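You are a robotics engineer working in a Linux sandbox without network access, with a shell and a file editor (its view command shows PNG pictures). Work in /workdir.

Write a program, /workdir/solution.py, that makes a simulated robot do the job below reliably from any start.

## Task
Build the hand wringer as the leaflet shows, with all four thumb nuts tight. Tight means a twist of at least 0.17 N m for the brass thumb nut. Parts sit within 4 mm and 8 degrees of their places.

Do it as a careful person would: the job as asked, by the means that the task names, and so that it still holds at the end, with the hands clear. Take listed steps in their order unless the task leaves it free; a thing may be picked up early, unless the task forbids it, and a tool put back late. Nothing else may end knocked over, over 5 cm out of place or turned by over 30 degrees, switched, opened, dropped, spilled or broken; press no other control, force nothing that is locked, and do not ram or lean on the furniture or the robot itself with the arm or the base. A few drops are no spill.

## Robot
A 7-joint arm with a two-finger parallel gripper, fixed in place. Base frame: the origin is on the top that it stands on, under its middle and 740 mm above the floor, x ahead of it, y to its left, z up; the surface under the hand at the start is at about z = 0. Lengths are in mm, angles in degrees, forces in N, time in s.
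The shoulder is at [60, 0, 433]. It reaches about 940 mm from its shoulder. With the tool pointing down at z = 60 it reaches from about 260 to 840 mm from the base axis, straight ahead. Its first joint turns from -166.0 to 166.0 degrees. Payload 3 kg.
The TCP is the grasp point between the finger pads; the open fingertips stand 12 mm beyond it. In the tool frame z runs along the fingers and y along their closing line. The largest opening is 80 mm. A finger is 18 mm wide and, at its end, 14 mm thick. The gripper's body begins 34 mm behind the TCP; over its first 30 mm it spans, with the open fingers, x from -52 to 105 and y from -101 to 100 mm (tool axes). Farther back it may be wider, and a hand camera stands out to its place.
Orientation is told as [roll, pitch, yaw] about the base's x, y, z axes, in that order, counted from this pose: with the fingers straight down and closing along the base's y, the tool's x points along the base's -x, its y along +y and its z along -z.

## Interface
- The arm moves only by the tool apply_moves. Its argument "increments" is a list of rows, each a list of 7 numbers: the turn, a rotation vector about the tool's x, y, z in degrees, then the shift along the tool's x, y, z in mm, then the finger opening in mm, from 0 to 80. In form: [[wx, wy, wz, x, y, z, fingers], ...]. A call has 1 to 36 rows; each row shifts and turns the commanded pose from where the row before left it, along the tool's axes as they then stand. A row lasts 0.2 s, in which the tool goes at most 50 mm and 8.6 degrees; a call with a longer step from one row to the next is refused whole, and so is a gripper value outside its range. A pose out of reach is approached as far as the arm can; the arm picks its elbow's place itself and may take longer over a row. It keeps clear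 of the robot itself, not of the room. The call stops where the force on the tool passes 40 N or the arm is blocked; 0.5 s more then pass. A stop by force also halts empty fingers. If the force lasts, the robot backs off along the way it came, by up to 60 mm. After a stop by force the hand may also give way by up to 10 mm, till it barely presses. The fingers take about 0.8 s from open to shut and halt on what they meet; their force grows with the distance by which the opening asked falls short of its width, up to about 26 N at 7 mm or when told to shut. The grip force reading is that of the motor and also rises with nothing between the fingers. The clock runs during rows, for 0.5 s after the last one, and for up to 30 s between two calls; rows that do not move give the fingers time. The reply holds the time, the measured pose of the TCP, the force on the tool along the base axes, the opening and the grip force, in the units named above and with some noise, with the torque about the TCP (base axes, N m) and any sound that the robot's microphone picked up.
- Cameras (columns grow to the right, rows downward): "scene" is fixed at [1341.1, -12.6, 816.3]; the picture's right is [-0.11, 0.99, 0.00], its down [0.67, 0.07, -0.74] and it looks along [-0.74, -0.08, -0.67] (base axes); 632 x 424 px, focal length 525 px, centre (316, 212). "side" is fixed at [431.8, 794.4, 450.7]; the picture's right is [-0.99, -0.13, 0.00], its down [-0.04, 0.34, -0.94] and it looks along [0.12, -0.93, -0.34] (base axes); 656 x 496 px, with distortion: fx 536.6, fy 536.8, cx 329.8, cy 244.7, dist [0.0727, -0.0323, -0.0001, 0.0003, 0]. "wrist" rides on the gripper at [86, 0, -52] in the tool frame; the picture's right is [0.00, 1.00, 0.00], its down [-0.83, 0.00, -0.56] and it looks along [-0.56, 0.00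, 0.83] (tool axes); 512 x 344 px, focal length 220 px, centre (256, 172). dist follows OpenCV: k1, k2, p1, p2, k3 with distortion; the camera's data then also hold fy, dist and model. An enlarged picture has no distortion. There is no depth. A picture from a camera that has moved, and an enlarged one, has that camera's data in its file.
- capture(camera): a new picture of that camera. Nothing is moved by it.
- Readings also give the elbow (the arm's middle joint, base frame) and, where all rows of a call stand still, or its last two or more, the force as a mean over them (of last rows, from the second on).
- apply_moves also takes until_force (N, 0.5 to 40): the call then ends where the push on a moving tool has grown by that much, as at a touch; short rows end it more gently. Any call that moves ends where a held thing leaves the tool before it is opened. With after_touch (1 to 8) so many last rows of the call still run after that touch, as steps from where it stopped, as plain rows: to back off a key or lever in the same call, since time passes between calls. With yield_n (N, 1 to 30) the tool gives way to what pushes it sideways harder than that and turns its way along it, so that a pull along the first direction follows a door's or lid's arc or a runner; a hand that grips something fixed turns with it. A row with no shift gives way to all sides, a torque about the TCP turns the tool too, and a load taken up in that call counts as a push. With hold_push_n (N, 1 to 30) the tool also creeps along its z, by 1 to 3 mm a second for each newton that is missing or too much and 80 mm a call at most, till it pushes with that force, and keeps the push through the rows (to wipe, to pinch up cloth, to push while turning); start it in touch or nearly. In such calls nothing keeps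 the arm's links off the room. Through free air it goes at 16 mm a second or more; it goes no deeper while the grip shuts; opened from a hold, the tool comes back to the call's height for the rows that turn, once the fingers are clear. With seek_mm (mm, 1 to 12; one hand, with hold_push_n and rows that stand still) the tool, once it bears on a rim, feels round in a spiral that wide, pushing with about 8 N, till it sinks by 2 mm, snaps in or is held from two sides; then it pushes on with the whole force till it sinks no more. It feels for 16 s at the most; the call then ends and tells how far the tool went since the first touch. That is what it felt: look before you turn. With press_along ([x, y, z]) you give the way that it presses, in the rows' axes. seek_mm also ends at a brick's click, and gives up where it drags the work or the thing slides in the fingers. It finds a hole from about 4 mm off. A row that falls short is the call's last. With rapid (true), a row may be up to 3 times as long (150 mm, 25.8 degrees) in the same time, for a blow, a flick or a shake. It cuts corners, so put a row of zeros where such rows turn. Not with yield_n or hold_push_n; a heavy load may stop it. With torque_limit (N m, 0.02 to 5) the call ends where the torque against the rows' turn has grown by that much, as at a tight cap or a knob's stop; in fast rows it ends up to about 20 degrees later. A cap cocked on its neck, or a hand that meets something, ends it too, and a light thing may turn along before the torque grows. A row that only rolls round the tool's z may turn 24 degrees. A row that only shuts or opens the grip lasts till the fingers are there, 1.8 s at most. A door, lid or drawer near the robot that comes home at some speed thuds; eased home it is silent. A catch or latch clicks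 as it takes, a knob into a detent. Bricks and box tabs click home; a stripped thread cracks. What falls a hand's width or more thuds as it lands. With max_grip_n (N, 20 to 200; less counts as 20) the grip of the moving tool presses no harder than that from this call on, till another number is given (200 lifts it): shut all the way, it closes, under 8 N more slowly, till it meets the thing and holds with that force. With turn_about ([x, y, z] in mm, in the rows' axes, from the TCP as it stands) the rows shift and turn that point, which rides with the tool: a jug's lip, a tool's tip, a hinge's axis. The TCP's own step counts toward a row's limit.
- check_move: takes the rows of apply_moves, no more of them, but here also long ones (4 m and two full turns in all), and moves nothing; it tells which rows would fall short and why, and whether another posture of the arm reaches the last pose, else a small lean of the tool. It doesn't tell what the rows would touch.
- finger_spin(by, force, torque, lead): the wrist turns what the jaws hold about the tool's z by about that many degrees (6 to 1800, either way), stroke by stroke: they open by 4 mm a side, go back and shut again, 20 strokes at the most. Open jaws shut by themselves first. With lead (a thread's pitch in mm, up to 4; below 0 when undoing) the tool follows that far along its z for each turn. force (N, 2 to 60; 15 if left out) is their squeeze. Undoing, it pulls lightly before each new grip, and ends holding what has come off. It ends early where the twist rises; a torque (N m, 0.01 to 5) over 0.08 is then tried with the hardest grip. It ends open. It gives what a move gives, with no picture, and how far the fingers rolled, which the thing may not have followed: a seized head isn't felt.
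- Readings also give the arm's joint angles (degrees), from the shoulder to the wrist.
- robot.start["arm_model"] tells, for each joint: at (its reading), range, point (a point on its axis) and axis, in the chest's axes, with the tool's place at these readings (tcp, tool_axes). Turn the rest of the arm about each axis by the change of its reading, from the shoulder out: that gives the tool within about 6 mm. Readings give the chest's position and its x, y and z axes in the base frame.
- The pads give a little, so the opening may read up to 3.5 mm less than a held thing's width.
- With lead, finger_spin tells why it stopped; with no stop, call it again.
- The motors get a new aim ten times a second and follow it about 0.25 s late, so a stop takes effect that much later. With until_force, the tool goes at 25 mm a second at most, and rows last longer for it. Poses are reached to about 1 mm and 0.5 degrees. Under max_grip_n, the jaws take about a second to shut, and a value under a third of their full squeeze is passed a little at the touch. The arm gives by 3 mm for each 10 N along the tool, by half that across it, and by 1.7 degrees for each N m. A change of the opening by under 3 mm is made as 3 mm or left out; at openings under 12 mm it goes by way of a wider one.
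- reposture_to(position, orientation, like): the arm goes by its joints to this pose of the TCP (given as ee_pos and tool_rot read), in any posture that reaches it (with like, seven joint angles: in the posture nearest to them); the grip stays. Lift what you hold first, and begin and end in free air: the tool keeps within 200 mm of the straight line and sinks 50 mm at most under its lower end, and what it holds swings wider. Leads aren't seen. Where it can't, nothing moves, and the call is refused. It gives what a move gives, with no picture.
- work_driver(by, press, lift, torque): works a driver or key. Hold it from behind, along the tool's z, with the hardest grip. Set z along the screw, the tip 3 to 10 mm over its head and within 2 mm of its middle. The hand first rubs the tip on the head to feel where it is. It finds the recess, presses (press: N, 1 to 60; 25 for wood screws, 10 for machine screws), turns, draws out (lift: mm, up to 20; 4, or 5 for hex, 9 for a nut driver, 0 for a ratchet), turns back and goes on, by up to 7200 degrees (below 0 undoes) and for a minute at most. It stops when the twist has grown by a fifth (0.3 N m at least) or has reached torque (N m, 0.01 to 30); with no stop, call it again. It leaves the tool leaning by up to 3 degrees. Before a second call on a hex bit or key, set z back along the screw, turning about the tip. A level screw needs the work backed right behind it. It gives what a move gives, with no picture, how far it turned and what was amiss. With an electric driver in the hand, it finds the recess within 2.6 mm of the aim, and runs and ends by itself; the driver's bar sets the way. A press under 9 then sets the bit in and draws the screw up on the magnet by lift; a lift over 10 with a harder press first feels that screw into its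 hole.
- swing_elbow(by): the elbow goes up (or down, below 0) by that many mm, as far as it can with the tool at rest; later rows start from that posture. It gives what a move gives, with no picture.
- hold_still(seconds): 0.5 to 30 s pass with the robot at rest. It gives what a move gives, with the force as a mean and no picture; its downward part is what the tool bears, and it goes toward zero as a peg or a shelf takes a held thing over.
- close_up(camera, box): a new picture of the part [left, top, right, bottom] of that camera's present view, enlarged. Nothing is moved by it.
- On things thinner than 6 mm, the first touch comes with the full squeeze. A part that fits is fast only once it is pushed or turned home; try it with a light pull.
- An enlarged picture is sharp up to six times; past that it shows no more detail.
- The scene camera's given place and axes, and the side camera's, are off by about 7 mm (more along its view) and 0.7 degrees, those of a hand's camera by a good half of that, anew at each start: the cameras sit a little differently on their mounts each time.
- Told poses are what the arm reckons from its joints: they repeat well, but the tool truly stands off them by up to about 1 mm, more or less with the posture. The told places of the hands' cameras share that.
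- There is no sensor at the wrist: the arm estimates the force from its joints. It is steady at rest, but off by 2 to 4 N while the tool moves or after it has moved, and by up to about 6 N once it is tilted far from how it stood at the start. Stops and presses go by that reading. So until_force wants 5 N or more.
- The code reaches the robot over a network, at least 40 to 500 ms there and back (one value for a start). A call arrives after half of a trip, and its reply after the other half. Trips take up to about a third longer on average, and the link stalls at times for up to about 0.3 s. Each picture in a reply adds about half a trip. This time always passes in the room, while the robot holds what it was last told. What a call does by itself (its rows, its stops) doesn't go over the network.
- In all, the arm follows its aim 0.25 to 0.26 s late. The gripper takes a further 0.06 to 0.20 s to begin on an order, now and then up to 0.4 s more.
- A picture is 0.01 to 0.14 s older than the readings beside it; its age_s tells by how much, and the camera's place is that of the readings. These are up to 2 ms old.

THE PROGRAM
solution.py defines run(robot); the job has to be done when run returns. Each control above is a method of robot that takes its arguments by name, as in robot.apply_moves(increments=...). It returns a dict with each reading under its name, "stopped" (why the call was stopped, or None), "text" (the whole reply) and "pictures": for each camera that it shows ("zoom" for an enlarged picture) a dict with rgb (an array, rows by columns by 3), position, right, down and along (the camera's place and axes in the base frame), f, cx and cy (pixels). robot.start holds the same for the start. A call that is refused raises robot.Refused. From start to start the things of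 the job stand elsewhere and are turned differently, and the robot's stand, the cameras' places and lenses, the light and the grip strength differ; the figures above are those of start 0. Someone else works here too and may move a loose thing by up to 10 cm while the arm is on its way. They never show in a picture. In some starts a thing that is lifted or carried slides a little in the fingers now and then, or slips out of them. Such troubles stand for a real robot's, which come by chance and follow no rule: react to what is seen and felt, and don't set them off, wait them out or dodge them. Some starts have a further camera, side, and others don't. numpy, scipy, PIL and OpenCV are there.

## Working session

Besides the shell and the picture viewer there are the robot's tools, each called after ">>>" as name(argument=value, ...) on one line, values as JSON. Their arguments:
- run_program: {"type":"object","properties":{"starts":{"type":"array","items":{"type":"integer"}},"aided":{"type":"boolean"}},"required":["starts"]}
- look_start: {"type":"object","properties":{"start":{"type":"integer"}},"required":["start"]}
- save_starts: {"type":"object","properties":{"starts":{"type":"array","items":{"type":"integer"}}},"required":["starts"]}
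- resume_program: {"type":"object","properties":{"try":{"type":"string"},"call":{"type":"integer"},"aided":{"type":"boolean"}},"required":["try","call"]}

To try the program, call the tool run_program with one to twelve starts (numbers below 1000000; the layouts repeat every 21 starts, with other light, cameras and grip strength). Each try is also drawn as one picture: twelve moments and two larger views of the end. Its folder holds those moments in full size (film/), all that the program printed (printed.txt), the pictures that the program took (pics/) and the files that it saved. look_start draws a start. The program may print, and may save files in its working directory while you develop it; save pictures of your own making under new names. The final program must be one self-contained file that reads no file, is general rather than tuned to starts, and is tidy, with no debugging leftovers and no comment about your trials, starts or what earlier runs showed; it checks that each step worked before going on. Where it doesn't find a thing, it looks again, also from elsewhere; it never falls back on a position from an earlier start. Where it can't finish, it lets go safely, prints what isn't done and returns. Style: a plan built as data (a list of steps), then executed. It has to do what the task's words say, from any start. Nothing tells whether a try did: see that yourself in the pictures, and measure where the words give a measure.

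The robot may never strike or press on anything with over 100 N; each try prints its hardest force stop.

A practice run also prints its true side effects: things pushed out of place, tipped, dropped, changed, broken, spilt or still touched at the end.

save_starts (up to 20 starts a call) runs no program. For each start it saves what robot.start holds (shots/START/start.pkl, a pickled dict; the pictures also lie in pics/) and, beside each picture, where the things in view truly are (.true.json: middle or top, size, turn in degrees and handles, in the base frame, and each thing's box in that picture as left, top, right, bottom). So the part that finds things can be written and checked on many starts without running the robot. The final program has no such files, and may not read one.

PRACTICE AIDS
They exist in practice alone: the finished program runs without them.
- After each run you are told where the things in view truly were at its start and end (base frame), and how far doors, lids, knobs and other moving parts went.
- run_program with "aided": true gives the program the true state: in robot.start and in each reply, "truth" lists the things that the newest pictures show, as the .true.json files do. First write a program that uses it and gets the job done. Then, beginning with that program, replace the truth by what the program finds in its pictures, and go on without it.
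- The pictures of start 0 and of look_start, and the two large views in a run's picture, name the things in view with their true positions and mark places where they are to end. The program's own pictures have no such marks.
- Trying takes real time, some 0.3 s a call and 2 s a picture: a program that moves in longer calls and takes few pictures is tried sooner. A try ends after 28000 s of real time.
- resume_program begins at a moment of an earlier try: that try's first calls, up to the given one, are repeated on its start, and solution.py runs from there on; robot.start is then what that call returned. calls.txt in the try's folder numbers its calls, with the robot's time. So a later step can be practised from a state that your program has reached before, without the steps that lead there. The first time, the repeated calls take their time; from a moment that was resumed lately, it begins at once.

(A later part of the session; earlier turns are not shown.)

```bash
cd /workdir && cat src/30_vision.py src/40_arm.py
```

```text
# ---------------------------------------------------------------- fitting shapes to pictures

def in_sight(points, eye, bodies):
    """Which of the points none of the bodies (shapes and their places) hides from the eye."""
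    seen = np.ones(len(points), bool)
    for shape, place in bodies:
        into = inverse(place)
        local, local_eye = carry(into, points), carry(into, eye)
        near = seen & ((np.maximum(local, local_eye) > shape.corners[0]) & (np.minimum(local, local_eye) < shape.corners[-1])).all(1)
        if near.any():
            seen[near] = ~shape.hides(local[near], local_eye)
    return seen


class View:
    """A picture and its camera; mount is the correction to the camera's told place.

    table holds the table's hues. fill tells for each pixel how much it looks like what is sought, and covers are
    the bodies that may hide that.
    """

    def __init__(self, picture, mount=np.eye(4)):
        self.rgb = np.asarray(picture["rgb"])
        self.f, self.centre = picture["f"], np.array([picture["cx"], picture["cy"]]) - 0.5
        axes = np.array([picture["right"], picture["down"], picture["along"]], float).T
        self.told = pose(picture["position"], Rotation.from_matrix(axes).as_matrix())
        self.camera = self.told @ mount
        self.size = np.array(self.rgb.shape[1::-1])
        self.tone = cv2.GaussianBlur(np.sqrt(self.rgb.astype(np.float32) + 6), (0, 0), 0.8)
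        self.grain = 1.5 * np.median(np.linalg.norm(self.tone[:, 2:] - self.tone[:, :-2], axis=2)) / 2 + 0.02
        self.table, self.fill, self.covers = None, None, []

    def pixels(self, points):
        """Pixels of points given in the camera's frame."""
        return self.centre + self.f * points[..., :2] / np.maximum(points[..., 2:], 1.0)

    def project(self, points):
        return self.pixels(carry(inverse(self.camera), points))

    def on_level(self, pixels, z):
        """Where the rays through these pixels meet the level z."""
        flat_rays = (np.asarray(pixels, float) - self.centre) / self.f
        rays = np.concatenate([flat_rays, np.ones_like(flat_rays[..., :1])], -1) @ self.camera[:3, :3].T
        return self.camera[:3, 3] + rays * (z - self.camera[2, 3]) / np.minimum(rays[..., 2:], -1e-3)

    def inside(self, pixels, margin=0):
        return ((pixels >= margin) & (pixels <= self.size - 1 - margin)).all(-1)

    def hues(self):
        """log(red / green), log(green / blue) and log(green) of each pixel."""
        red, green, blue = cv2.split(np.log(cv2.GaussianBlur(self.rgb.astype(np.float32), (0, 0), 0.7) + 8))
        return cv2.merge([red - green, green - blue, green])

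    def gauge(self, table, bodies):
        """Finds how light the table, which has about these hues, is round each pixel; the bodies are left out."""
        pixels = np.stack(np.meshgrid(*(np.arange(4, n, 8) for n in self.size)), -1)
        hues, free = self.hues[4::8, 4::8], np.ones(self.rgb.shape[:2], bool)
        for shape, place in bodies:
            free &= ~self.silhouette(shape, place, 3)
        free = free[4::8, 4::8] & (np.abs(hues[..., :2] - table[:2]) < 0.08).all(-1)
        nodes, samples = self.on_level(pixels[1::4, 1::4], 0), self.on_level(pixels[free], 0)
        lights = np.r_[hues[free][:, 2], table[2]]
        near = np.linalg.norm(nodes[..., None, :] - samples, axis=-1) < 100
        order = np.argsort(lights)
        sums = np.concatenate([near, np.full((*near.shape[:2], 1), 12)], -1)[..., order].cumsum(-1)
        light = lights[order][(sums < sums[..., -1:] / 2).sum(-1)].astype(np.float32)
        self.table = np.dstack(np.broadcast_arrays(*table[:2], cv2.resize(light, self.size.tolist()))).astype(np.float32)

    def likeness(self, colour):
        """How much each pixel looks like a colour, from 0 to 1."""
        (low, high), hues = np.array(colour, np.float32).T, self.hues - self.table
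        like = np.clip(0.5 + (np.minimum(hues - low, high - hues) / np.float32([0.06, 0.06, 0.2])).min(2), 0, 1)
        if colour is BRASS:
            like[self.rgb[..., :2].min(2) > GLARE] = 1
        return like

    def shows(self, points):
        """Which of the points are in the picture and not covered."""
        return self.inside(self.project(points)) & in_sight(points, self.camera[:3, 3], self.covers)

    def at(self, image, points):
        """The values of an image at the pixels of the points."""
        columns, rows = np.clip(np.round(self.project(points)), 0, self.size - 1).astype(int).T
        return image[rows, columns]

    def sample(self, image, pixels):
        pixels = pixels.astype(np.float32)
        return cv2.remap(image, pixels[..., 0], pixels[..., 1], cv2.INTER_LINEAR, borderMode=cv2.BORDER_REPLICATE)

    def cover(self, bodies):
        """Names the bodies (shapes and their places) that may hide what is looked for."""
        self.covers = []
        for shape, place in bodies:
            pixels = self.project(carry(place, shape.corners))
            if (pixels.max(0) > 0).all() and (pixels.min(0) < self.size).all():
                self.covers.append((shape, place))

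    def outline(self, shape, to_camera, margin=3):
        """The edge points of a shape that are in sight, their pixels and the edges' normals there."""
        eye = inverse(to_camera)[:3, 3]
        points, tangents = shape.edges(eye)
        seen = carry(to_camera, points)
        pixels = self.pixels(seen)
        along = self.pixels(carry(to_camera, points + 0.1 * tangents)) - pixels
        length = np.linalg.norm(along, axis=1)
        keep = self.inside(pixels, margin) & (seen[:, 2] > 20) & (length > 0.02 * self.f / np.abs(seen[:, 2]))
        keep[keep] = ~shape.hides(points[keep], eye)
        keep[keep] = in_sight(carry(self.camera, seen[keep]), self.camera[:3, 3], self.covers)
        along = along[keep] / length[keep, None]
        return points[keep], pixels[keep], np.stack([-along[:, 1], along[:, 0]], 1)

    def profiles(self, pixels, normals, reach):
        """How sharply the picture changes across each edge point, from -reach to reach pixels beside it."""
        steps = np.arange(-reach - 1, reach + 2)[None, :, None]
        along = np.stack([normals[:, 1], -normals[:, 0]], 1)
        strip = sum(self.sample(self.tone, (pixels + k * along)[:, None] + steps * normals[:, None]) for k in (-1.5, 0, 1.5))
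        return np.linalg.norm(strip[:, 2:] - strip[:, :-2], axis=2) / (6 * self.grain)

    def outward(self, shape, to_camera, points, pixels, normals):
        """For the edge points on a shape's silhouette, which way of the normal leads off it (1 or -1); else 0."""
        back, aside = inverse(to_camera), 0.9 * normals / carry(to_camera, points)[:, 2:]
        rays = np.vstack([(pixels - self.centre) / self.f + side * aside for side in SIDES])
        hit = shape.hides(carry(back, 2000 * np.c_[rays, np.ones(len(rays))]), back[:3, 3], 0).reshape(2, -1)
        return hit[0].astype(int) - hit[1]

    def ridges(self, pixels, normals, outward, reach):
        """The candidates for an edge beside each point: their offsets and their weights, from 0 to 1.

        A silhouette edge counts little where the sought colour lies outside it.
        """
        g = self.profiles(pixels, normals, reach + 3)
        left, middle, right = g[:, 2:-4], g[:, 3:-3], g[:, 4:-2]
        peak = (middle >= left) & (middle > right)
        offsets = np.arange(-reach, reach + 1) + peak * 0.5 * (right - left) / np.maximum(2 * middle - left - right, 1e-6)
        height = np.maximum(middle - 0.7 * np.minimum(g[:, :-6], g[:, 6:]), 0) ** 2
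        fill = self.sample(self.fill, pixels[:, None] + np.arange(-reach - 3, reach + 4)[None, :, None] * normals[:, None])
        wrong = np.maximum(outward[:, None] * (fill[:, 6:] - fill[:, :-6]), 0)
        return offsets, peak * height / (height + 4.0) * (1 - 0.95 * wrong)

    def edge_maps(self, scale):
        """For each of eight directions, how much like an edge across it the picture is, shrunk by scale."""
        tone = cv2.resize(self.tone, None, fx=1 / scale, fy=1 / scale, interpolation=cv2.INTER_AREA)
        gx, gy = (cv2.Sobel(tone, cv2.CV_32F, *order, scale=1 / 8) for order in ((1, 0), (0, 1)))
        slopes = np.array([np.linalg.norm(gx * np.cos(a) + gy * np.sin(a), axis=2) for a in np.arange(8) * np.pi / 8])
        square = np.maximum(slopes - 1.5 * np.roll(slopes, 4, 0), 0) ** 2
        maps = (square / (square + max(0.25, 2 * self.grain / scale) ** 2)).astype(np.float32)
        return np.pad([cv2.GaussianBlur(m, (0, 0), 0.7) for m in maps], ((0, 0), (1, 1), (1, 1)))

    def silhouette(self, shape, place, margin=0):
        """Which pixels the hull of a shape takes up, widened by margin pixels."""
        mask = np.zeros(self.rgb.shape[:2], np.uint8)
        outline = cv2.convexHull(np.clip(self.project(carry(place, shape.hull)), -5000, 5000).astype(np.int32))
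        cv2.fillPoly(mask, [outline], 1)
        cv2.polylines(mask, [outline], True, 1, 2 * margin + 1)
        return mask > 0


def grid(spans, step):
    """All shifts up to the spans, step apart."""
    return np.stack(np.meshgrid(*(step * np.arange(-int(s / step), int(s / step) + 1) for s in spans)), -1).reshape(-1, len(spans))


def rater(shape, view, near, shifts, step):
    """A function that tells how well the shape fits a view's edges and colour at a place, moved by each of the shifts."""
    into = inverse(view.camera)
    blur = 0.6 * step * view.f / carry(into, near)[2]
    scale = max(1.0, blur)
    maps = view.edge_maps(scale)
    limit = np.array(maps.shape[:0:-1]) - 1
    moves = (shifts @ into[:3, :3].T).astype(np.float32)[:, None]

    def rate(place):
        outline = view.outline(shape, into @ place, margin=-len(view.rgb) / 2)
        count = len(outline[0])
        if count < 8:
            return np.zeros(len(shifts))
        points, pixels, normals = (part[np.linspace(0, count - 1, min(count, 140)).astype(int)] for part in outline)
        outward = view.outward(shape, into @ place, points, pixels, normals)
        bins = np.round(np.arctan2(normals[:, 1], normals[:, 0]) * 8 / np.pi).astype(int) % 8
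        pixels, core = (view.pixels(carry(into @ place, p).astype(np.float32) + moves) for p in (points, shape.core[:60]))
        cells = np.clip((pixels + 0.5) / scale + 1, 0, limit).astype(int)
        off = outward[:, None] * normals * (1 + blur)
        rim = (view.sample(view.fill, pixels - off) - view.sample(view.fill, pixels + off)).sum(1) / (np.abs(outward).sum() + 5)
        return maps[bins, cells[..., 1], cells[..., 0]].mean(1) + (view.sample(view.fill, core).mean(1) + rim) / 2

    return rate


def search(shape, views, places, shifts, step, keep):
    """The places, each moved by any of the shifts (step mm apart), at which the shape best fits the views."""
    raters, found, best = [rater(shape, view, places[0][:3, 3], shifts, step) for view in views], [], []
    for place in places:
        scores = sum(rate(place) for rate in raters)
        found += [(scores[k], shifted(place, shifts[k])) for k in np.argsort(scores)[-12:]]
    for _, place in sorted(found, key=lambda pair: -pair[0]):
        if len(best) < keep and all(np.abs(carry(place - other, shape.corners)).max() > 1.6 * step for other in best):
            best.append(place)
    return best


def adjust(shape, views, to_camera, sigma, reach, start=0.0):
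    """Finds the parameters x, near 0 as sigma tells, with which the shape lies on the edges in the views.

    to_camera(x, k) gives the shape's pose in the camera of view k; at x = start it is up to reach mm off.
    Returns x and the share of the shape's edges that were found.
    """
    sigma = np.asarray(sigma, float)
    x = np.zeros(len(sigma)) + start
    found = count = 0
    for blur in np.r_[reach / 2 * 0.65 ** np.arange(7), 0, 0]:
        normal, pull = np.diag(1 / sigma ** 2), -x / sigma ** 2
        found = count = 0
        for k, view in enumerate(views):
            into = to_camera(x, k)
            points, pixels, normals = view.outline(shape, into)
            if len(points) < 4:
                continue
            width = np.clip(blur * view.f / carry(into, points)[:, 2], 0.9, 12)
            outward = view.outward(shape, into, points, pixels, normals)
            offsets, weights = view.ridges(pixels, normals, outward, int(2.5 * width.max()) + 1)
            found += (weights * (np.abs(offsets) < 1.5)).max(1).sum()
            count += len(points)
            weights = weights * np.exp(-0.5 * (offsets / width[:, None]) ** 2)
            total = weights.sum(1)
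            miss = (weights * offsets).sum(1) / (total + 1e-6)
            trust = total / (total + 0.3) / (1.0 + width) ** 2
            J = np.stack([((view.pixels(carry(to_camera(x + step, k), points)) - pixels) * normals).sum(1) * 100
                          for step in 0.01 * np.eye(len(x))], 1)
            normal += J.T @ (J * trust[:, None])
            pull += J.T @ (miss * trust)
        x += np.linalg.solve(normal, pull)
    return x, found / (count + 10)


# ---------------------------------------------------------------- the arm

WRIST = (0, 0, -207)


class Arm:
    """The arm's kinematics, its readings and its moves; aim is the pose that it was last told."""

    def __init__(self, robot):
        self.robot = robot
        model, start = robot.start["arm_model"], robot.start
        chest = pose(start["chest position"], np.array(start["chest axes"], float).T)
        self.at, self.points = np.array(model["at"], float), carry(chest, model["point"])
        self.axes = np.array(model["axis"], float) @ chest[:3, :3].T
        self.axes /= np.linalg.norm(self.axes, axis=1, keepdims=True)
        self.end = chest @ pose(model["tcp"], Rotation.from_matrix(np.array(model["tool_axes"], float).T).as_matrix())
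        self.low, self.high = np.array(model["range"], float).T + [[2], [-2]]
        self.low[3], self.low[4], self.high[4] = 35, -100, 100
        self.opening = 80.0
        self.read(start)

    def read(self, reply, aim=None):
        self.tool = pose(reply["ee_pos"], Rotation.from_euler("xyz", reply["tool_rot"], degrees=True).as_matrix() @ DOWN)
        self.joints, self.width = np.array(reply["joint angles"], float), reply["width"]
        self.aim = self.tool if aim is None or reply["stopped"] or apart(aim, self.tool)[0] > 10 else aim
        self.reply, self.at_rest = reply, False
        return reply["stopped"]

    def forward(self, joints):
        """The tool's pose at these joint angles, and a point and the direction of each joint's axis."""
        turn, shift = np.eye(3), np.zeros(3)
        points, axes = np.zeros((7, 3)), np.zeros((7, 3))
        for k in range(7):
            points[k], axes[k] = turn @ self.points[k] + shift, turn @ self.axes[k]
            turn = turn @ spin(self.axes[k] * (joints[k] - self.at[k]))
            shift = points[k] - turn @ self.points[k]
        return pose(shift, turn) @ self.end, points, axes

    def solve(self, goal, joints):
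        """Joint angles near the given ones that reach the goal with the elbow upright, or None."""
        def error(q):
            tool, points, axes = self.forward(q)
            turn = cv2.Rodrigues(goal[:3, :3] @ tool[:3, :3].T)[0].ravel()
            jacobian = np.radians(np.vstack([np.cross(axes, tool[:3, 3] - points).T, 300 * axes.T]))
            return np.r_[goal[:3, 3] - tool[:3, 3], 300 * turn], jacobian

        q, damping, stiffness = np.clip(joints, self.low, self.high), 0.3, np.array([1, 1, 1, 1, 4, 1, 1.0])
        q[0], q[2] = q[0] + q[2] * np.cos(np.radians(q[1])), 0
        miss, jacobian = error(q)
        for _ in range(40):
            if miss @ miss < 0.01:
                return q
            free = np.array([1, 1, 0, 1, 1, 1, 1.0])
            for _ in range(3):
                J = jacobian * free
                step = np.linalg.solve(J.T @ J + np.diag(damping * stiffness), J.T @ miss)
                stuck = ((q <= self.low) & (step < 0)) | ((q >= self.high) & (step > 0))
                if not stuck.any():
                    break
                free[stuck] = 0
            trial = np.clip(q + step * min(1, 25 / (np.abs(step).max() + 1e-9)), self.low, self.high)
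            new_miss, new_jacobian = error(trial)
            if new_miss @ new_miss < 0.99 * miss @ miss:
                q, miss, jacobian, damping = trial, new_miss, new_jacobian, max(damping / 4, 1e-3)
            elif damping > 100:
                break
            else:
                damping *= 20
        return None

    def posture(self, goal):
        """Joint angles that reach the goal with the elbow upright, or None."""
        wrist = carry(goal, WRIST) - self.points[0]
        bearing = np.degrees(np.arctan2(wrist[1], wrist[0]))
        middle = (self.low[6] + self.high[6]) / 2
        roll = middle + wrap(bearing - np.degrees(np.arctan2(-goal[0, 1], goal[1, 1])) - middle)
        return self.solve(goal, np.array([bearing, 25, 0, 115, 0, 40, roll]))

    def at_ease(self, joints):
        """Whether every joint has some play left."""
        return np.minimum(joints - self.low, self.high - joints).min() > 5

    def balls(self, joints):
        """The centres of balls of LINK_RADIUS that cover the elbow and the forearm."""
        _, points, axes = self.forward(joints)
        forearm = [points[4] - along * axes[4] for along in (0, 70, 140, 210, 280)]
        return np.array([points[3], points[5] + 55 * axes[5], points[5] - 55 * axes[5], *forearm])

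    def height(self, joints):
        """How high the elbow or the forearm stands."""
        return self.balls(joints)[:, 2].max()

    def slide(self, goal, mm=40.0, opening=None, **options):
        """Moves the tool straight to the goal, mm a row; returns why it was stopped, if it was."""
        self.opening = self.opening if opening is None else float(opening)
        distance, angle = apart(self.aim, goal)
        count = int(max(distance / mm, angle / min(8, mm / 3))) + 1
        poses = [between(self.aim, goal, k / count) for k in range(count + 1)]
        steps = [inverse(a) @ b for a, b in zip(poses, poses[1:])]
        rows = [[*spin_of(step).tolist(), *step[:3, 3].tolist(), self.opening] for step in steps]
        for k in range(0, count, 36):
            if self.read(self.robot.apply_moves(increments=rows[k:k + 36], **options), poses[min(k + 36, count)]):
                break
        return self.reply["stopped"]

    def swing(self, joints):
        """Moves to a posture by the joints; returns why it was stopped, if it was."""
        goal = self.forward(joints)[0]
        angles = Rotation.from_matrix(goal[:3, :3] @ DOWN).as_euler("xyz", degrees=True)
        try:
            return self.read(self.robot.reposture_to(position=goal[:3, 3].tolist(), orientation=angles.tolist(),
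                                                     like=joints.tolist()), goal)
        except self.robot.Refused as refusal:
            return str(refusal)

    def seek(self):
        """Feels round for a hole below, pressing lightly, and sinks into it."""
        self.read(self.robot.apply_moves(increments=[[0, 0, 0, 0, 0, 0, self.opening]] * 5, hold_push_n=8, seek_mm=5,
                                         press_along=(-self.tool[2, :3]).tolist()))

    def roll(self, *strokes):
        """Rolls the tool about its z, for each stroke by so many degrees with the jaws at its opening."""
        rows = []
        for degrees, self.opening in strokes:
            count, still = int(abs(degrees) / 23.5) + 1, [0, 0, 0, 0, 0, 0, self.opening]
            rows += [still] + [[0, 0, degrees / count, 0, 0, 0, self.opening]] * count + [still] * 2
        return self.read(self.robot.apply_moves(increments=rows), self.aim @ flat(0, 0, 0, sum(s[0] for s in strokes)))

    def resists(self, torque):
        """Shuts the jaws and rolls the tool a little; tells whether this torque stopped it at once."""
        self.jaws(0)
        self.settle()
        start = self.tool
        stopped = self.read(self.robot.apply_moves(increments=[[0, 0, 3, 0, 0, 0, 0]] * 8, torque_limit=torque))
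        return bool(stopped) and apart(start, self.tool)[1] < 10

    def settle(self):
        if not self.at_rest:
            self.read(self.robot.hold_still(seconds=0.5), self.aim)
            self.at_rest = True

    def jaws(self, opening):
        self.opening = float(opening)
        self.read(self.robot.apply_moves(increments=[[0, 0, 0, 0, 0, 0, self.opening]]), self.aim)


# ---------------------------------------------------------------- what stands where, and ways between

LINK_RADIUS = 66.0
HEADROOM = 785.0  # the elbow stays this low, for the shelf over the bench
SHELF = 110.0  # and a raised wrist goes no farther than this behind the frame
WALL = 260.0


class Scene:
    """The things that are known, and how far the arm keeps from them."""

    def __init__(self, arm, things):
        self.arm, self.things = arm, list(things)

    def all_of(self, kind):
        return [thing for thing in self.things if thing.kind is kind]

    @property
    def frame(self):
        return self.all_of(FRAME)[0]

    def loose(self, kind):
        return [thing for thing in self.all_of(kind) if thing.seat is None]

    def add(self, thing):
        """Notes a thing; the rack lies under the two rollers, with its y toward the top roller."""
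        self.things.append(thing)
        rollers = [roller for kind in ROLLERS for roller in self.loose(kind) if roller.racked]
        if thing.racked and self.all_of(RACK):
            rack = self.all_of(RACK)[0]
            places = [thing.place @ flat(0, side * ROLLER_PITCH / 2, -thing.kind.rest, yaw) for side in SIDES for yaw in ALONG]
            rack.place = min(places, key=lambda place: sum(apart(place, rack.place)))
        elif len(rollers) == 2 and not self.all_of(RACK):
            crank, top = (roller.place for roller in rollers)
            side = np.sign((inverse(top) @ crank)[1, 3])
            self.things.append(Thing(RACK, levelled(top @ flat(0, side * ROLLER_PITCH / 2, 0, 90 + 90 * side), 0)))

    def riders(self):
        """The rack and the rollers on it."""
        return [*self.all_of(RACK), *(roller for kind in ROLLERS[::-1] for roller in self.loose(kind) if roller.racked)]

    def strewn(self):
        """The loose parts that are not on the rack."""
        return [thing for thing in self.things if thing.kind.grips and thing.seat is None and not thing.racked]

    def move(self, thing, place):
        """Notes a new place of a thing, and of what lies on it or under it."""
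        motion, riders = place @ inverse(thing.place), self.riders()
        for other in riders if thing in riders else [thing]:
            other.place = motion @ other.place

    def move_frame(self, place):
        self.frame.place = place
        for thing in self.things:
            if thing.seat is not None:
                thing.place = place @ thing.seat

    def look_alikes(self, view, kind):
        """The pixels of a view that known things take up which may show a kind's colour."""
        mask = np.zeros(view.rgb.shape[:2], bool)
        for thing in self.things:
            if thing.kind.colour is kind.colour or thing.kind in (STAND, LEAFLET) or (thing.kind, kind) == (CRANK_ROLLER, BOARD):
                mask |= view.silhouette(thing.kind.shape, thing.place, 1)
        return mask

    def distance(self, points):
        """How far each point keeps from the things and from the table."""
        return np.min([points[:, 2]] + [t.kind.shape.distance(carry(inverse(t.place), points)) for t in self.things], 0)

    def gap(self, shape, place, skip=(), table=True):
        """How far a body keeps from the things and from the table, up to 30 mm."""
        gap = min(30.0, carry(place, shape.hull)[:, 2].min()) if table else 30.0
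        into = inverse(place)
        for thing in self.things:
            if thing not in skip and gap > -1:
                gap = shape.gap(thing.kind.shape, into @ thing.place, gap)
        return gap

    def elbow_room(self, joints):
        """How far the elbow and the forearm keep from the stand, the leaflet and the wall behind it."""
        balls = self.arm.balls(joints)
        gaps = [STAND.shape.distance(balls[1:5]).min() + 12]
        for leaflet in self.all_of(LEAFLET):
            points = carry(inverse(leaflet.place), balls)
            gaps += [LEAFLET.shape.distance(points).min(), WALL - points[:, 1].max()]
        return min(gaps) - LINK_RADIUS

    def clearance(self, joints, opening, load=None):
        """How far the arm, the hand and the load keep from everything."""
        tool, skip = self.arm.forward(joints)[0], [load.thing] if load else []
        gap = min(self.elbow_room(joints), self.gap(hand_shape(round(opening)), tool, skip))
        return min(gap, self.gap(load.thing.kind.shape, tool @ load.in_hand, skip)) if load else gap

    def climb(self, joints, height, room):
        """Postures on a way of straight lines from this one up to the height, or None; room tells a posture's clearance."""
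        arm = self.arm
        tool = arm.forward(joints)[0]
        outward = unit((tool[:3, 3] - arm.points[0]) * (1, 1, 0))
        rise, wanted = (height - tool[2, 3]) * Z, min(10, room(joints) - 1)
        bends = [(), (rise / 3,), (rise * 2 / 3,), (-60 * tool[:3, 2],), (40 * outward,), (80 * outward,)]
        for bend, out in itertools.product(bends, (0, 40, 80, 130)):
            if bend and bend[0] @ outward > out + 1:
                continue
            corners, postures = [tool, *(shifted(tool, shift) for shift in (*bend, rise + out * outward))], [joints]
            for a, b in zip(corners, corners[1:]):
                count, q = int(apart(a, b)[0] / 12) + 1, postures[-1]
                for k in range(count):
                    q = arm.solve(between(a, b, (k + 1) / count), q)
                    if q is None or room(q) < wanted:
                        break
                else:
                    postures.append(q)
                    continue
                break
            else:
                return postures
        return None

    def route(self, goal, opening, load=None):
        """A way to the goal posture: postures to slide up through, and postures to swing to and slide down through."""
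        arm = self.arm

        def room(joints):
            return self.clearance(joints, opening, load)

        @functools.cache
        def column(end, height):
            joints = (arm.joints, goal)[end]
            if not height:
                return [joints] if room(joints) > 14 else None
            return self.climb(joints, height, room) if arm.forward(joints)[0][2, 3] < height - 20 else None

        def swing_is_free(a, b):
            floor = min(arm.forward(a)[0][2, 3], arm.forward(b)[0][2, 3]) - 40
            count = int(np.abs((b - a) * (1, 1, 1, 1, 0.6, 0.6, 0.4)).max() / 1.5) + 2
            ends = np.array([room(a), room(b)])
            for share in sorted(np.arange(1, count) / count, key=lambda s: abs(s - 0.5)):
                joints = a + share * (b - a)
                wanted = min(22, (ends - 2 + count * np.array([share, 1 - share])).min())
                if arm.forward(joints)[0][2, 3] < floor or arm.height(joints) > HEADROOM + 4 or room(joints) < wanted:
                    return False
            return True

        for heights in sorted(itertools.product((0, 215, 290, 370), repeat=2), key=lambda pair: (max(pair), sum(pair))):
            up, down = column(0, heights[0]), column(1, heights[1])
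            if up and down and swing_is_free(up[-1], down[-1]):
                return up[1:], down[::-1]
        return None
```

```bash
cd /workdir && cat src/50_eyes.py
```

```text
# ---------------------------------------------------------------- finding things

FOUND = 0.4  # the score from which a fit counts
SURE = 0.55  # the same, for a thing that may be anywhere
LYING = (3, 3, 0.7, 0.2, 0.2, 5)  # how far a thing that lies flat may be off its guessed place, in mm and degrees
SEATED = (2, 2, 3, 2, 2, 3)
HELD = (0.7, 0.4, 0.4, 0.5, 0.7, 0.7)
SLID = (3, 0.4, 3, 0.7, 5, 0.7)


def blobs(mask):
    """The pixels of each patch of a mask, the largest first."""
    count, labels = cv2.connectedComponents(cv2.morphologyEx(mask.astype(np.uint8), cv2.MORPH_OPEN, np.ones((3, 3))))
    return sorted((np.argwhere(labels == k)[:, ::-1] for k in range(1, count)), key=len, reverse=True)


def fits(shape, views, guesses, shifts, step, sigma, pivot=np.eye(4), count=5):
    """Scores and places of a shape that lies at one of the guesses, moved by one of the shifts.

    sigma tells how it may then still move, about pivot in its own frame. Further views may be a little off the first.
    """
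    def to_camera(x, k):
        return shifted(intos[k] @ guess @ pivot @ twist(x) @ back, np.r_[x[4 + 2 * k:6 + 2 * k], 0] if k else 0)

    intos, back = [inverse(view.camera) for view in views], inverse(pivot)
    yield 0.0, guesses[0]
    for guess in search(shape, views, guesses, shifts, step, count):
        x, share = adjust(shape, views, to_camera, np.r_[sigma, [0.5, 0.5] * (len(views) - 1)], 2.5 * step)
        place = guess @ pivot @ twist(x) @ back
        core = carry(place, shape.core)
        colours = np.concatenate([view.at(view.fill, core[view.shows(core)]) for view in views])
        yield share * min(1.0, 0.4 + (colours.mean() if len(colours) else 0.5)), place


def best_fit(shape, view, *arguments):
    return max(fits(shape, [view], *arguments), key=lambda fit: fit[0])


def fit_lying(kind, view, place, spread, turn, sigma=LYING):
    """Fits a thing that has kept its tilt, up to spread mm and turn degrees off the place."""
    step, upright = max(1.0, kind.size / 70, spread / 20), abs(place[2, 2]) > 0.99
    turns = grid([min(turn, kind.period / 2) if upright else turn], np.degrees(3 * step / kind.size))[:, 0]
    guesses = [turned(place, angle * Z, carry(place, kind.shape.middle)) for angle in turns]
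    return best_fit(kind.shape, view, guesses, grid((spread, spread, 0), step), step, sigma, pose(turn=place[:3, :3].T))


def carve(kind, views, point, scene):
    """Where the room is that a kind's colour takes up near a point in all the views, and its longest direction; or None."""
    reach, votes = 0.6 * kind.size + 15, []
    points = point + grid((reach, reach, 36), max(1.5, kind.size / 60))
    points = points[(points[:, 2] > 0) & (sum(view.at(view.fill, points) > 0.5 for view in views) > 1)]
    for view in views:
        known = view.at(scene.look_alikes(view, kind), points) | ~view.shows(points)
        votes.append(np.where(known, 0.1, view.at(view.fill, points) + 0.03))
    weights = np.prod(votes, 0)
    if (weights > 0.05).sum() < 10:
        return None
    for _ in range(5):
        near = weights * np.exp(-(np.linalg.norm(points - point, axis=1) / (0.7 * kind.size)) ** 4)
        point = np.average(points, 0, near)
    return point, np.linalg.eigh(np.cov(points.T, aweights=near))[1][:, -1]


def fit_tumbled(kind, views, point, axis, scene):
    """Fits a thing that lies in any attitude at about this point, or along this axis if it is long."""
    def doubt(place):
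        """The toll for a place in which the thing would float, or stick in another."""
        return 0.06 * np.clip(max(scene.gap(shape, place), -scene.gap(shape, place, scene.strewn() + scene.riders())) - 1, 0, 4)

    shape, step, pivot = kind.shape, max(1.5, kind.size / 50), pose(kind.shape.middle)
    if kind.size > 100:
        ends = np.degrees([(np.arctan2(a * axis[1], a * axis[0]), -np.arcsin(a * axis[2])) for a in SIDES])
        turns = [spin(yaw * Z) @ spin(tilt * Y) @ spin(roll * X) for end in ends[:1 + (kind.period == 360)]
                 for yaw, tilt in end + grid((3, 3), 3) for roll in grid([min(kind.flip / 2, 90)], 22.5)[:, 0]]
        shifts = grid((8 * step, 2 * step, 3 * step), step) @ np.array([axis, np.cross(Z, axis), Z])
    else:
        yaws = np.arange(0, 360, 15 if kind.size < 50 else 10)
        turns = [spin(yaw * Z) for yaw in yaws[yaws <= kind.period]]
        turns += [turn @ spin(180 * X) for turn in turns if kind.flip == 360]
        turns += [spin(yaw * Z) @ spin(tilt * spin(way * Z) @ X) for yaw in yaws
                  for tilt in np.arange(30, min(kind.flip / 2, 150) + 1, 30) for way in range(0, kind.period or 1, 30)]
        shifts = grid((4 * step, 4 * step, 2 * step), step)
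    guesses = [pose(point - step * Z, turn) @ inverse(pivot) for turn in turns]
    guesses = [shifted(guess, max(0, step - carry(guess, shape.hull)[:, 2].min()) * Z) for guess in guesses]
    sigma = (4, 4, 4, 10 if kind.flip else 0.01, 10, 10 if kind.period else 0.01)
    return max(((score - doubt(place), place) for score, place in fits(shape, views, guesses, shifts, step, sigma, pivot, 14)),
               key=lambda fit: fit[0])


def settled(kind, place):
    """The place of a thing, set right where it all but lies on a face on the table or in the rack."""
    shape, face = kind.shape, np.abs(place[2, :3]).argmax()
    up = place[:3, face] * np.sign(place[2, face])
    level = turned(place, np.degrees(np.cross(up, Z)), carry(place, shape.middle))
    for drop in (carry(level, shape.hull)[:, 2].min(), *[level[2, 3] - kind.rest] * bool(kind.rest)):
        if np.abs(carry(shifted(level, -drop * Z) - place, shape.hull)).max() < 2.5:
            return shifted(level, -drop * Z)
    return place


def overview(picture):
    """The places of the frame and of the leaflet in a picture of the whole bench; None for one that is not found.

    Seen from before the leaflet, the frame's x points to the right.
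    """
    view = View(picture)
    view.table = np.median(view.hues, (0, 1))
    view.cover([(STAND.shape, np.eye(4)), (shoulder_shape(), np.eye(4))])
    view.fill = view.likeness(GREEN)
    for blob in blobs(view.fill > 0.5)[:2]:
        guess = flat(*view.on_level(blob.mean(0), 30)[:2])
        score, frame = fit_lying(FRAME, view, guess, 50, 90, (8, 8, 5, 0.3, 0.3, 4))
        if score > FOUND:
            break
    else:
        return None, None
    light, window = np.ascontiguousarray(view.hues[..., 2]), np.ones((int(view.f / 45) | 1,) * 2, np.uint8)
    around = grid((200, 100, 0), 25)
    table = np.median(view.sample(light, view.project(carry(frame, around[np.abs(around[:, 0]) > 140]))[None]))
    paper = cv2.morphologyEx(light, cv2.MORPH_CLOSE, window)
    view.fill = cv2.blur(((paper > table + 0.2) & (paper - cv2.erode(light, window) > 0.25)).astype(np.float32), window.shape)
    guesses = [frame @ flat(0, 0, 0, side) @ flat(0, 200, 0, yaw) for side in (0, 180) for yaw in range(-40, 41, 4)]
    score, leaflet = best_fit(LEAFLET.shape, view, guesses, grid((300, 300, 0), 12), 12, (10, 10, 5, 0.5, 0.5, 4))
    if (inverse(frame) @ leaflet)[1, 3] < 0:
        frame = frame @ flat(0, 0, 0, 180)
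    if score < SURE or FRAME.shape.gap(LEAFLET.shape, inverse(frame) @ leaflet, 20) < 10:
        return levelled(frame, 0), None
    return levelled(frame, 0), levelled(frame, 0) @ levelled(inverse(frame) @ leaflet, 0)


class Eyes:
    """The camera on the hand: lens is its told pose in the tool's frame, mount the correction to it."""

    def __init__(self, robot, arm, scene):
        self.robot, self.arm, self.scene = robot, arm, scene
        self.wide = View(robot.start["pictures"]["wrist"])
        self.lens, self.mount = inverse(arm.tool) @ self.wide.told, np.eye(4)
        self.table = None

    def picture(self, points=None):
        """A new picture, enlarged to the points if there are any."""
        self.arm.settle()
        if points is None:
            return View(self.robot.capture(camera="wrist")["pictures"]["wrist"], self.mount)
        size = self.wide.size
        pixels = np.clip(self.wide.pixels(carry(inverse(self.arm.tool @ self.lens @ self.mount), points)), 0, size)
        half = np.clip((np.ptp(pixels, axis=0) / size).max(), 0.17, 1) * size / 2
        middle = np.clip((pixels.min(0) + pixels.max(0)) / 2, half, size - half)
        reply = self.robot.close_up(camera="wrist", box=np.r_[middle - half, middle + half].tolist())
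        return View(reply["pictures"]["zoom"], self.mount)

    def bodies(self, *skip):
        """All that can hide something from the camera."""
        fingers = (hand_shape(round(self.arm.width), False), self.arm.tool)
        return [fingers] + [(thing.kind.shape, thing.place) for thing in self.scene.things if thing not in skip]

    def expect(self, thing, view):
        """Prepares a view for fitting the thing."""
        if view.table is None:
            view.gauge(self.table, [(thing.kind.shape, thing.place), *self.bodies()[1:]])
        view.fill = view.likeness(thing.kind.colour)
        view.cover(self.bodies(thing))
        return view

    def close_view(self, thing, margin):
        """A new picture of a thing and a margin round it, prepared for fitting the thing."""
        corners = thing.kind.shape.corners
        return self.expect(thing, self.picture(carry(thing.place, corners + margin * np.sign(corners - corners.mean(0)))))

    def viewpoints(self, points, distance, skip, load, best_pitch):
        """Postures that show the points from this distance, the best first; with a load, the camera may look past it."""
        camera, target, found = self.lens @ self.mount, (points.min(0) + points.max(0)) / 2, []
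        bearing = np.degrees(np.arctan2(*(target - self.arm.points[0])[1::-1]))
        for pitch, turn, aside in itertools.product((20, 0, 35, -15), range(0, 360, 30), (0, 0.6, -0.6) if load else (0,)):
            axes = spin((bearing + turn) * Z) @ DOWN @ spin(pitch * Y)
            eye = target - distance * axes @ camera[:3, :3] @ unit(Z + aside * X)
            tool = pose(eye - axes @ camera[:3, 3], axes)
            wrist = carry(inverse(self.scene.frame.place) @ tool, WRIST)
            joints = self.arm.posture(tool) if tool[2, 3] > 125 and wrist[1] < SHELF else None
            if joints is None or not self.arm.at_ease(joints) or self.scene.clearance(joints, self.arm.width, load) < 22:
                continue
            bodies = [(hand_shape(round(self.arm.width), False), tool)] + self.bodies(*skip, load and load.thing)[1:]
            if load:
                bodies.append((load.thing.kind.shape, tool @ load.in_hand))
            seen = in_sight(points, eye, bodies) & self.wide.inside(self.wide.pixels(carry(inverse(tool @ camera), points)), 10)
            found.append((abs(pitch - best_pitch) / 200 + np.abs(joints - self.arm.joints).sum() / 2000 - seen.mean(), joints))
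        return [joints for _, joints in sorted(found, key=lambda pair: pair[0])]

    def learn_table(self, view):
        """Takes the table's hues from around the frame."""
        around = grid((200, 130, 0), 10)
        pixels = view.project(carry(self.scene.frame.place, around[(np.abs(around) > (150, 95, 0)).any(1)]))
        self.table = np.median(view.sample(view.hues, pixels[view.inside(pixels)][None])[0], 0)

    def calibrate(self, views):
        """Finds the camera's mount and the frame's place from several views of the frame; tells how well they fit."""
        def to_camera(x, k):
            return inverse(views[k].camera @ twist(x[:6])) @ frame @ twist(x[6:])

        def misses(x):
            return np.concatenate([x / sigma] + [0.3 * (views[k].pixels(carry(to_camera(x, k), points)) - pixels).ravel()
                                                 for k, points, pixels in sightings])

        frame, sigma, sightings = self.scene.frame.place, np.array([5, 5, 5, 0.6, 0.6, 0.6, 10, 10, 0.1, 0.02, 0.02, 3]), []
        for k, view in enumerate(views):
            view.gauge(self.table, [])
            view.fill = view.likeness(GREEN)
            score, place = best_fit(FRAME.shape, view, [frame], grid((18, 18, 12), 2), 2, (5, 5, 5, 1, 1, 1.5))
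            points, pixels, _ = view.outline(FRAME.shape, inverse(view.camera) @ place)
            if score > FOUND:
                sightings.append((k, points[::20], pixels[::20]))
        rough = least_squares(misses, np.zeros(12), loss="soft_l1").x
        x, share = adjust(FRAME.shape, views, lambda x, k: to_camera(rough + x, k), sigma, 1.5)
        self.mount = self.mount @ twist((rough + x)[:6])
        self.scene.move_frame(levelled(frame @ twist((rough + x)[6:]), 0))
        return share

    def locate(self, thing, spread, turn, view=None):
        """Looks for a thing near its place; returns the score and the place, with the height and the tilt as they were."""
        view = self.expect(thing, view) if view else self.close_view(thing, spread + 2)
        score, place = fit_lying(thing.kind, view, thing.place, spread, turn)
        before, after = (carry(T, thing.kind.shape.middle) for T in (thing.place, place))
        yaw = yaw_of(place @ inverse(thing.place))
        return score, shifted(turned(thing.place, yaw * Z, before), (after - before) * (1, 1, 0))

    def identify(self, kinds, overall, blob):
        """The best score for one of these kinds at a blob of a picture, and the thing if it lies there in full view."""
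        patches = [overall.on_level(blob, kind.rest + 8) for kind in kinds]
        middles = [(points.min(0) + points.max(0)) / 2 for points in patches]
        span, size = np.ptp(patches[0], axis=0).max() / 2, max(kind.size for kind in kinds)
        view = self.picture(middles[0] + grid((1, 1, 0), 1) * (span + 0.25 * size + 6))
        fits = [(*self.locate(Thing(kind, flat(x, y, kind.rest)), max(8, 0.2 * kind.size, span - 0.4 * kind.size), 180, view), kind)
                for kind, (x, y, _) in zip(kinds, middles)]
        score, place, kind = max(fits, key=lambda fit: fit[0])
        clear = self.scene.gap(kind.shape, place, self.scene.all_of(RACK), table=False) > -2
        whole = view.shows(carry(place, kind.shape.skin)).mean() > 0.8
        return score * clear, Thing(kind, place) if score > SURE and clear and whole else None

    def spot(self, view, missing):
        """Adds the missing things that lie in a view as they were laid out; returns the points that stay in doubt."""
        doubts = [np.zeros((0, 3))]
        for colour in (BLUE, WOOD, PALE, GREEN, RED, BRASS, BLACK):
            mask = view.likeness(colour) > 0.5
            while kinds := [kind for kind in missing() if kind.colour is colour]:
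                view.cover(self.bodies())
                for shape, place in self.bodies()[1:]:
                    mask &= ~view.silhouette(shape, place, 1)
                blob = next(iter(blobs(mask)), None)
                if blob is None:
                    break
                mask[blob[:, 1], blob[:, 0]] = False
                points, size = view.on_level(blob, kinds[0].rest + 8), kinds[0].size
                width, length = sorted(cv2.minAreaRect(points[:, :2].astype(np.float32))[1])
                ragged = size > 100 and len(blob) < 0.45 * np.prod(cv2.minAreaRect(blob.astype(np.float32))[1])
                if ragged or not (7 < width < 100 and 0.25 * size < length < 1.3 * size + 50) or view.shows(points).mean() < 0.6:
                    continue
                whole = view.inside(blob, 3).all() and np.linalg.norm(points - view.camera[:3, 3], axis=1).min() < 560
                score, thing = self.identify(kinds, view, blob) if whole else (FOUND, None)
                if thing:
                    self.scene.add(thing)
                elif score > 0.3:
                    doubts.append(points)
        view.cover(self.bodies())
        return np.vstack(doubts)

    def suspects(self, view, kind):
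        """The points at which a lost thing may lie: where a view shows its colour, and not on a known thing."""
        eye = view.camera[:3, 3]
        for blob in blobs((view.likeness(kind.colour) > 0.5) & ~self.scene.look_alikes(view, kind)):
            ray = unit(view.on_level(blob.mean(0), 0) - eye)
            points = eye + np.arange(20, 620, 3)[:, None] * ray
            hits = points[self.scene.distance(points) < 0]
            if len(hits) and in_sight(hits[:1], eye, self.bodies()[:1])[0]:
                sides = np.sort(cv2.minAreaRect(blob.astype(np.float32))[1]) + 1
                width, length = sides * carry(inverse(view.camera), hits[0])[2] / view.f
                if width > 7 and 0.4 * kind.size < length < 1.4 * kind.size + 20 and len(blob) > 0.4 * sides.prod():
                    yield hits[0] - 12 * ray

    def in_hand(self, load, spread):
        """Fits the held part, which may have slid and swung between the jaws; returns the score and its pose in them.

        A picture hardly tells how far off the part is: unless it has clearly slid, it keeps its distance.
        """
        view = self.close_view(load.thing, spread + 2)
        shape, size, tool = load.thing.kind.shape, load.thing.kind.size, view.told @ inverse(self.lens)
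        step, pivot, into = max(0.8, size / 160), inverse(load.in_hand), inverse(view.camera) @ tool
        swings = grid([2.5 * spread * min(1, 60 / size)], np.degrees(3 * step / size))[:, 0]
        guesses = [tool @ twist((0, 0, 0, 0, angle, 0)) @ load.in_hand for angle in swings]
        stayed = best_fit(shape, view, [tool @ load.in_hand], np.zeros((1, 3)), step, HELD, pivot)
        slid = best_fit(shape, view, guesses, grid((spread, 0, spread), step) @ tool[:3, :3].T, step, SLID, pivot)
        score, motion = stayed[0], inverse(tool) @ stayed[1] @ pivot
        if slid[0] > stayed[0] + 0.04:
            score, motion = slid[0], inverse(tool) @ slid[1] @ pivot
            start = np.r_[motion[:3, 3], spin_of(motion)]
            motion = twist(adjust(shape, [view], lambda x, _: into @ twist(x) @ load.in_hand, SLID, 0, start)[0])
        middle = carry(load.in_hand, shape.corners.mean(0))
        shift, ray = carry(motion, middle) - middle, unit(carry(motion, middle) - inverse(into)[:3, 3])
        if np.linalg.norm(np.cross(shift, ray)) < 1.3 and abs(shift @ ray) < 5.5:
            motion = shifted(motion, -0.9 * (shift @ ray) * ray)
        return score, motion @ load.in_hand

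    def frame_near(self, x, span, spread):
        """Fits the frame by its piece round x, as it shows from here; returns the score and its place."""
        frame, skin = self.scene.frame, FRAME.shape.skin
        view = self.expect(frame, self.picture(carry(frame.place, skin[np.abs(skin[:, 0] - x) < span] * (1.05, 1.05, 1))))
        return best_fit(FRAME.shape, view, [levelled(frame.place, 0)], grid((spread, spread, 0), 1), 1, (2, 2, 1, 0.1, 0.1, 0.3))

    def seated(self, thing, rise):
        """Fits a part that is up to rise over its seat; returns the score and how it stands off the seat.

        Up to 2 mm along the line of sight are put down to the picture.
        """
        shape, view = thing.kind.shape, self.close_view(thing, 8 + rise)
        score, place = best_fit(shape, view, [shifted(thing.place, rise / 2 * Z)], grid((2, 2, 3 + rise / 2), 1), 1, SEATED)
        ray = unit((place - view.camera)[:3, 3])
        return score, inverse(thing.place) @ shifted(place, np.clip((thing.place - place)[:3, 3] @ ray, -2, 2) * ray)
```

```bash
cd /workdir && cat src/60_plan.py
```

```text
# ---------------------------------------------------------------- the plan, and how to take and to put a part

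class Step(NamedTuple):
    """A part and its seat on the frame.

    It first meets the frame at the height entry and is let go at the height release, or up to slack higher,
    leaning outward by lean. A part that would hide the frame is first held aside by so much. A nut is then turned
    down its thread, which is so many mm long.
    """
    kind: Kind
    seat: tuple
    entry: float
    release: float
    slack: float = 2.5
    lean: float = 0.0
    aside: float = 0.0
    thread: float = 0.0

    def __str__(self):
        return f"{self.kind.name} at {self.seat[:2]}"


PLAN = [
    Step(TRAY, (0, 0, 10), 14, 10, aside=-75),
    *(Step(LOWER_BLOCK, (a * 112, 0, 20), 125, 90, 20) for a in SIDES),
    Step(CRANK_ROLLER, (0, 0, 46), 139, 46),
    Step(TOP_ROLLER, (0, 0, 82), 139, 82),
    *(Step(UPPER_BLOCK, (a * 112, 0, 94), 125, 95.5) for a in SIDES),
    *(Step(BUFFER, (a * 112, 0, 108), 125, 108) for a in SIDES),
    *(Step(YOKE, (a * 112, 0, 125.2), 150, 125.2) for a in SIDES),
    *(Step(NUT, (a * 112, b * 25, 141.2), 150, 141.5, thread=6) for b in SIDES for a in SIDES),
    *(Step(BOARD, (0, b * 54, 48), 58, 53, 2, -b * 13, -b * 85) for b in SIDES[::-1]),
]
LIFT = 30.0
RACK_PLAY = 38.0  # how far from its place the rack may be left


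class Take(NamedTuple):
    """How a thing is taken: the grip, the opening of the jaws and the posture above it."""
    cost: float
    thing: Thing
    grip: Grip
    opening: float
    joints: np.ndarray


class Put(NamedTuple):
    """How a part is built in: its turn on the frame and the posture above the frame."""
    cost: float
    turn: float
    joints: np.ndarray


def standoff(kind):
    """The shift of the tool from a grip back to where the camera sees the whole part."""
    return pose((0, 0, -120 if kind.size > 100 else -65))


def clear_height(kind):
    """The height at which a part passes over the studs."""
    return STUD_TOP + 15 - kind.shape.corners[0, 2]


@contextlib.contextmanager
def supposing(things, motion):
    """Moves things in thought, for the time of a with block."""
    places = [thing.place for thing in things]
    for thing in things:
        thing.place = motion @ thing.place
    try:
        yield
    finally:
        for thing, place in zip(things, places):
            thing.place = place


class Planner:
    """Chooses grips and postures that the arm reaches without touching anything."""

    def __init__(self, arm, scene):
        self.arm, self.scene = arm, scene
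        self.failed = []

    def beside(self, more=(), without=()):
        """A planner for the scene with some things added and some left out."""
        return Planner(self.arm, Scene(self.arm, [t for t in self.scene.things if t not in without] + list(more)))

    def over_seat(self, step, turn, height):
        """The place of a part on its way into its seat."""
        x, y, _ = step.seat
        return self.scene.frame.place @ twist((x, y, height, step.lean, 0, 0)) @ flat(0, 0, 0, turn)

    def follow(self, tools, opening, skip):
        """The cost of going through these poses and the posture at the last one, or None."""
        if any(self.scene.gap(hand_shape(round(opening)), tool, skip) < 1.2 for tool in tools[1:]):
            return None
        cost, joints = 0.0, None
        for tool in tools:
            joints = self.arm.posture(tool) if joints is None else self.arm.solve(tool, joints)
            if joints is None or self.scene.elbow_room(joints) < 8:
                return None
            play = np.minimum(joints - self.arm.low, self.arm.high - joints)
            if play[6] < 4:
                return None
            cost += np.maximum(0, 12 - play).sum()
        return cost, joints

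    def take(self, thing, grip):
        tool = thing.place @ grip.tool
        for play in (12, 8, 5):
            opening = min(80.0, grip.width + play)
            hand = hand_shape(round(opening))
            if carry(tool, hand.hull)[:, 2].min() > 1.5 and (gap := self.scene.gap(hand, tool, [thing], table=False)) > 2:
                above = tool @ standoff(thing.kind)
                way = self.follow([tool, shifted(tool, LIFT * Z), between(tool, above, 0.5), above], opening, [thing])
                cost = grip.cost + 3 * max(0, 8 - gap) + 2 * (12 - play) + 40 * self.failed.count((thing, grip))
                return way and Take(cost + way[0], thing, grip, opening, way[1])
        return None

    def best_take(self, thing, grips):
        best = None
        for grip in sorted(grips, key=lambda grip: grip.cost):
            take = self.take(thing, grip) if best is None or grip.cost < best.cost else None
            if take and (best is None or take.cost < best.cost):
                best = take
        return best

    def any_take(self, thing):
        """The best way to take a thing that is only to be laid elsewhere, or None."""
        kind = thing.kind
        return self.best_take(thing, kind.grips) or self.best_take(thing, HAULS if kind in ROLLERS else holds(kind))

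    def puts(self, step, grip, skip):
        """The ways to build in a part that is held with this grip; the top roller may go in at any roll."""
        in_hand, opening = inverse(grip.upright if step.kind is TOP_ROLLER else grip.tool), grip.width + 5
        for turn in np.arange(0, 360, step.kind.period or 15):
            tools = [self.over_seat(step, turn, height) @ inverse(in_hand)
                     for height in (step.release, step.entry + 5, clear_height(step.kind))]
            gap = self.scene.gap(hand_shape(round(opening)), tools[0], skip)
            way = gap > 0.7 and self.follow(tools, opening, skip)
            if way:
                yield Put(way[0] + 3 * max(0, 5 - gap), turn, way[1])

    def ways(self, step):
        """The best way to take a loose part that also lets the arm build it in, or None."""
        things, best, known = self.scene.loose(step.kind), None, {}
        for grip, thing in sorted(itertools.product(step.kind.grips, things), key=lambda pair: pair[0].cost):
            if best and grip.cost >= best.cost:
                break
            take = self.take(thing, grip)
            if take is None:
                continue
            like = grip if step.kind.period else next(g for g in step.kind.grips if g.pitch == grip.pitch)
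            if like not in known:
                known[like] = list(self.puts(step, like, [thing]))
            for put in known[like]:
                turning = abs(take.joints[6] - self.arm.joints[6]) + abs(take.joints[6] - put.joints[6])
                cost = take.cost + put.cost + 0.03 * turning
                if best is None or cost < best.cost:
                    best = take._replace(cost=cost)
        return best

    def haul(self, step, drawn):
        """How to draw the rack on so that the arm gets at the step's roller: a take (None if it stays) and a distance.

        The rack has been drawn toward the robot by drawn so far. Returns None if no distance will do.
        """
        riders = self.scene.riders()
        if not {step.kind, TOP_ROLLER} <= {rider.kind for rider in riders}:
            return None
        top, options = riders[1], []
        for distances in (np.arange(0, 125 - drawn, 5), np.arange(-5, -RACK_PLAY - drawn - 1, -5)):
            for distance in distances:
                with supposing(riders, pose(distance * riders[0].place[:3, 1])):
                    if distance and min(self.scene.gap(t.kind.shape, t.place, riders, table=False) for t in riders) < 5:
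                        break
                    far = abs(drawn + distance) > RACK_PLAY - (4 if distance else 0)
                    toll = (30 if distance else 0) + abs(distance) / 2 + (30 if far else 0)
                    if (far and step.kind is TOP_ROLLER) or any(cost < toll for cost, _ in options):
                        continue
                    take = self.ways(step)
                    if take:
                        options.append((take.cost + toll, distance))
        for share, (_, distance) in itertools.product((1, 0.5), sorted(options)):
            if not distance:
                return None, 0
            for grip in sorted(HAULS, key=lambda grip: grip.cost):
                takes = []
                for part in (0, 1, 0.33, 0.67):
                    with supposing(riders, pose(part * share * distance * riders[0].place[:3, 1])):
                        takes.append(self.take(top, grip) if all(takes) else None)
                if all(takes):
                    return takes[0]._replace(opening=min(take.opening for take in takes)), share * distance
        return None

    def in_the_way(self, step, drawn):
        """A thing that has to be laid elsewhere before the step can be done, or None."""
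        scene, others, riders = self.scene, self.scene.strewn(), self.scene.riders()
        if any(rider.kind is step.kind for rider in riders):
            haul = self.beside(without=others).haul(step, drawn)
            with supposing(riders, pose((haul[1] if haul else 0) * riders[0].place[:3, 1])):
                return next((t for t in others if Scene(self.arm, riders).gap(t.kind.shape, t.place, table=False) < 6), None)
        parts = scene.loose(step.kind)
        for part in parts:
            if self.any_take(part):
                return part
        for part in parts:
            for other in sorted(others, key=lambda t: scene.gap(part.kind.shape, part.place, set(scene.things) - {t}, False))[:5]:
                if other is not part and self.any_take(other) and self.beside(without=[other]).any_take(part):
                    return other
        return None

    def later(self, kind):
        """A planner for the scene with the frame built up as far as it is when the last part of this kind is taken."""
        last = max(k for k, step in enumerate(PLAN) if step.kind is kind)
        return self.beside(Thing(step.kind, self.over_seat(step, 0, step.seat[2])) for step in PLAN[:last])

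    def astray(self):
        """A part that lies tipped or will be hemmed in by the time that it is needed, and can be taken now; or None."""
        loose = self.scene.strewn() + self.scene.riders()[1:]
        for part in self.scene.strewn():
            later = self.later(part.kind).beside(without=loose)
            if not any(later.take(part, grip) for grip in part.kind.grips) and self.any_take(part):
                return part
        return None

    def spot(self, take, bench):
        """A free place within the bench's outline to lay the thing, where it is easy to take again, or None."""
        thing, grip, frame, riders = take.thing, take.grip, self.scene.frame.place, self.scene.riders()
        kind, later = thing.kind, self.later(thing.kind)
        if self.scene.loose(CRANK_ROLLER) and kind not in (TRAY, LOWER_BLOCK):
            later = later.beside(Thing(t.kind, shifted(t.place, distance * riders[0].place[:3, 1]))
                                 for t in riders for distance in (35, 70))
        next_grips = [other for other in holds(kind) if other.face == grip.face] if grip.left else kind.grips
        least = min(other.cost for other in next_grips)
        next_grips = sorted((other for other in next_grips if other.cost < least + 12),
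                            key=lambda other: -abs(other.tool[:3, 1] @ grip.tool[:3, 1]))[:6]
        lay, rest = laying(kind.shape, grip), lying(kind.shape, FACES[grip.face * bool(grip.left)])
        points = carry(frame, grid((450, 300, 0), 15)) * (1, 1, 0)
        points = points[np.abs(np.linalg.norm(points - self.arm.points[0] * (1, 1, 0), axis=1) - 480) < 220]
        points = points[np.argsort(np.linalg.norm(points - thing.place[:3, 3], axis=1))][3:]
        yaws = (0, 180, 90, 270, 45, 135, 225, 315)
        places = [(flat(x, y, 0, yaw_of(frame) + yaw), None) for x, y, _ in points for yaw in yaws]
        if kind is TRAY:
            places[:0] = [(board.place @ flat(0, 0, 10, yaw), board) for yaw in yaws for board in self.scene.loose(BOARD)]
        for room, (place, under) in itertools.product((24, 14), places):
            corners = carry(place @ lay, kind.shape.corners)[:, :2]
            if not under and ((corners @ bench[:, :2].T + bench[:, 2]).max() > 0
                              or later.scene.gap(kind.shape, place @ lay, [thing], table=False) < room):
                continue
            if under and later.scene.gap(kind.shape, place, [thing, *self.scene.loose(BOARD)], table=False) < 10:
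                continue
            with supposing([thing], place @ lay @ inverse(thing.place)):
                down = self.take(thing, grip)
            with supposing([thing], place @ rest @ inverse(thing.place)):
                again = filter(None, (later.take(thing, other) for other in next_grips))
                if down and down.cost < grip.cost + 55 - room and any(other.cost < least + 48 - room for other in again):
                    return place @ lay
        return None
```

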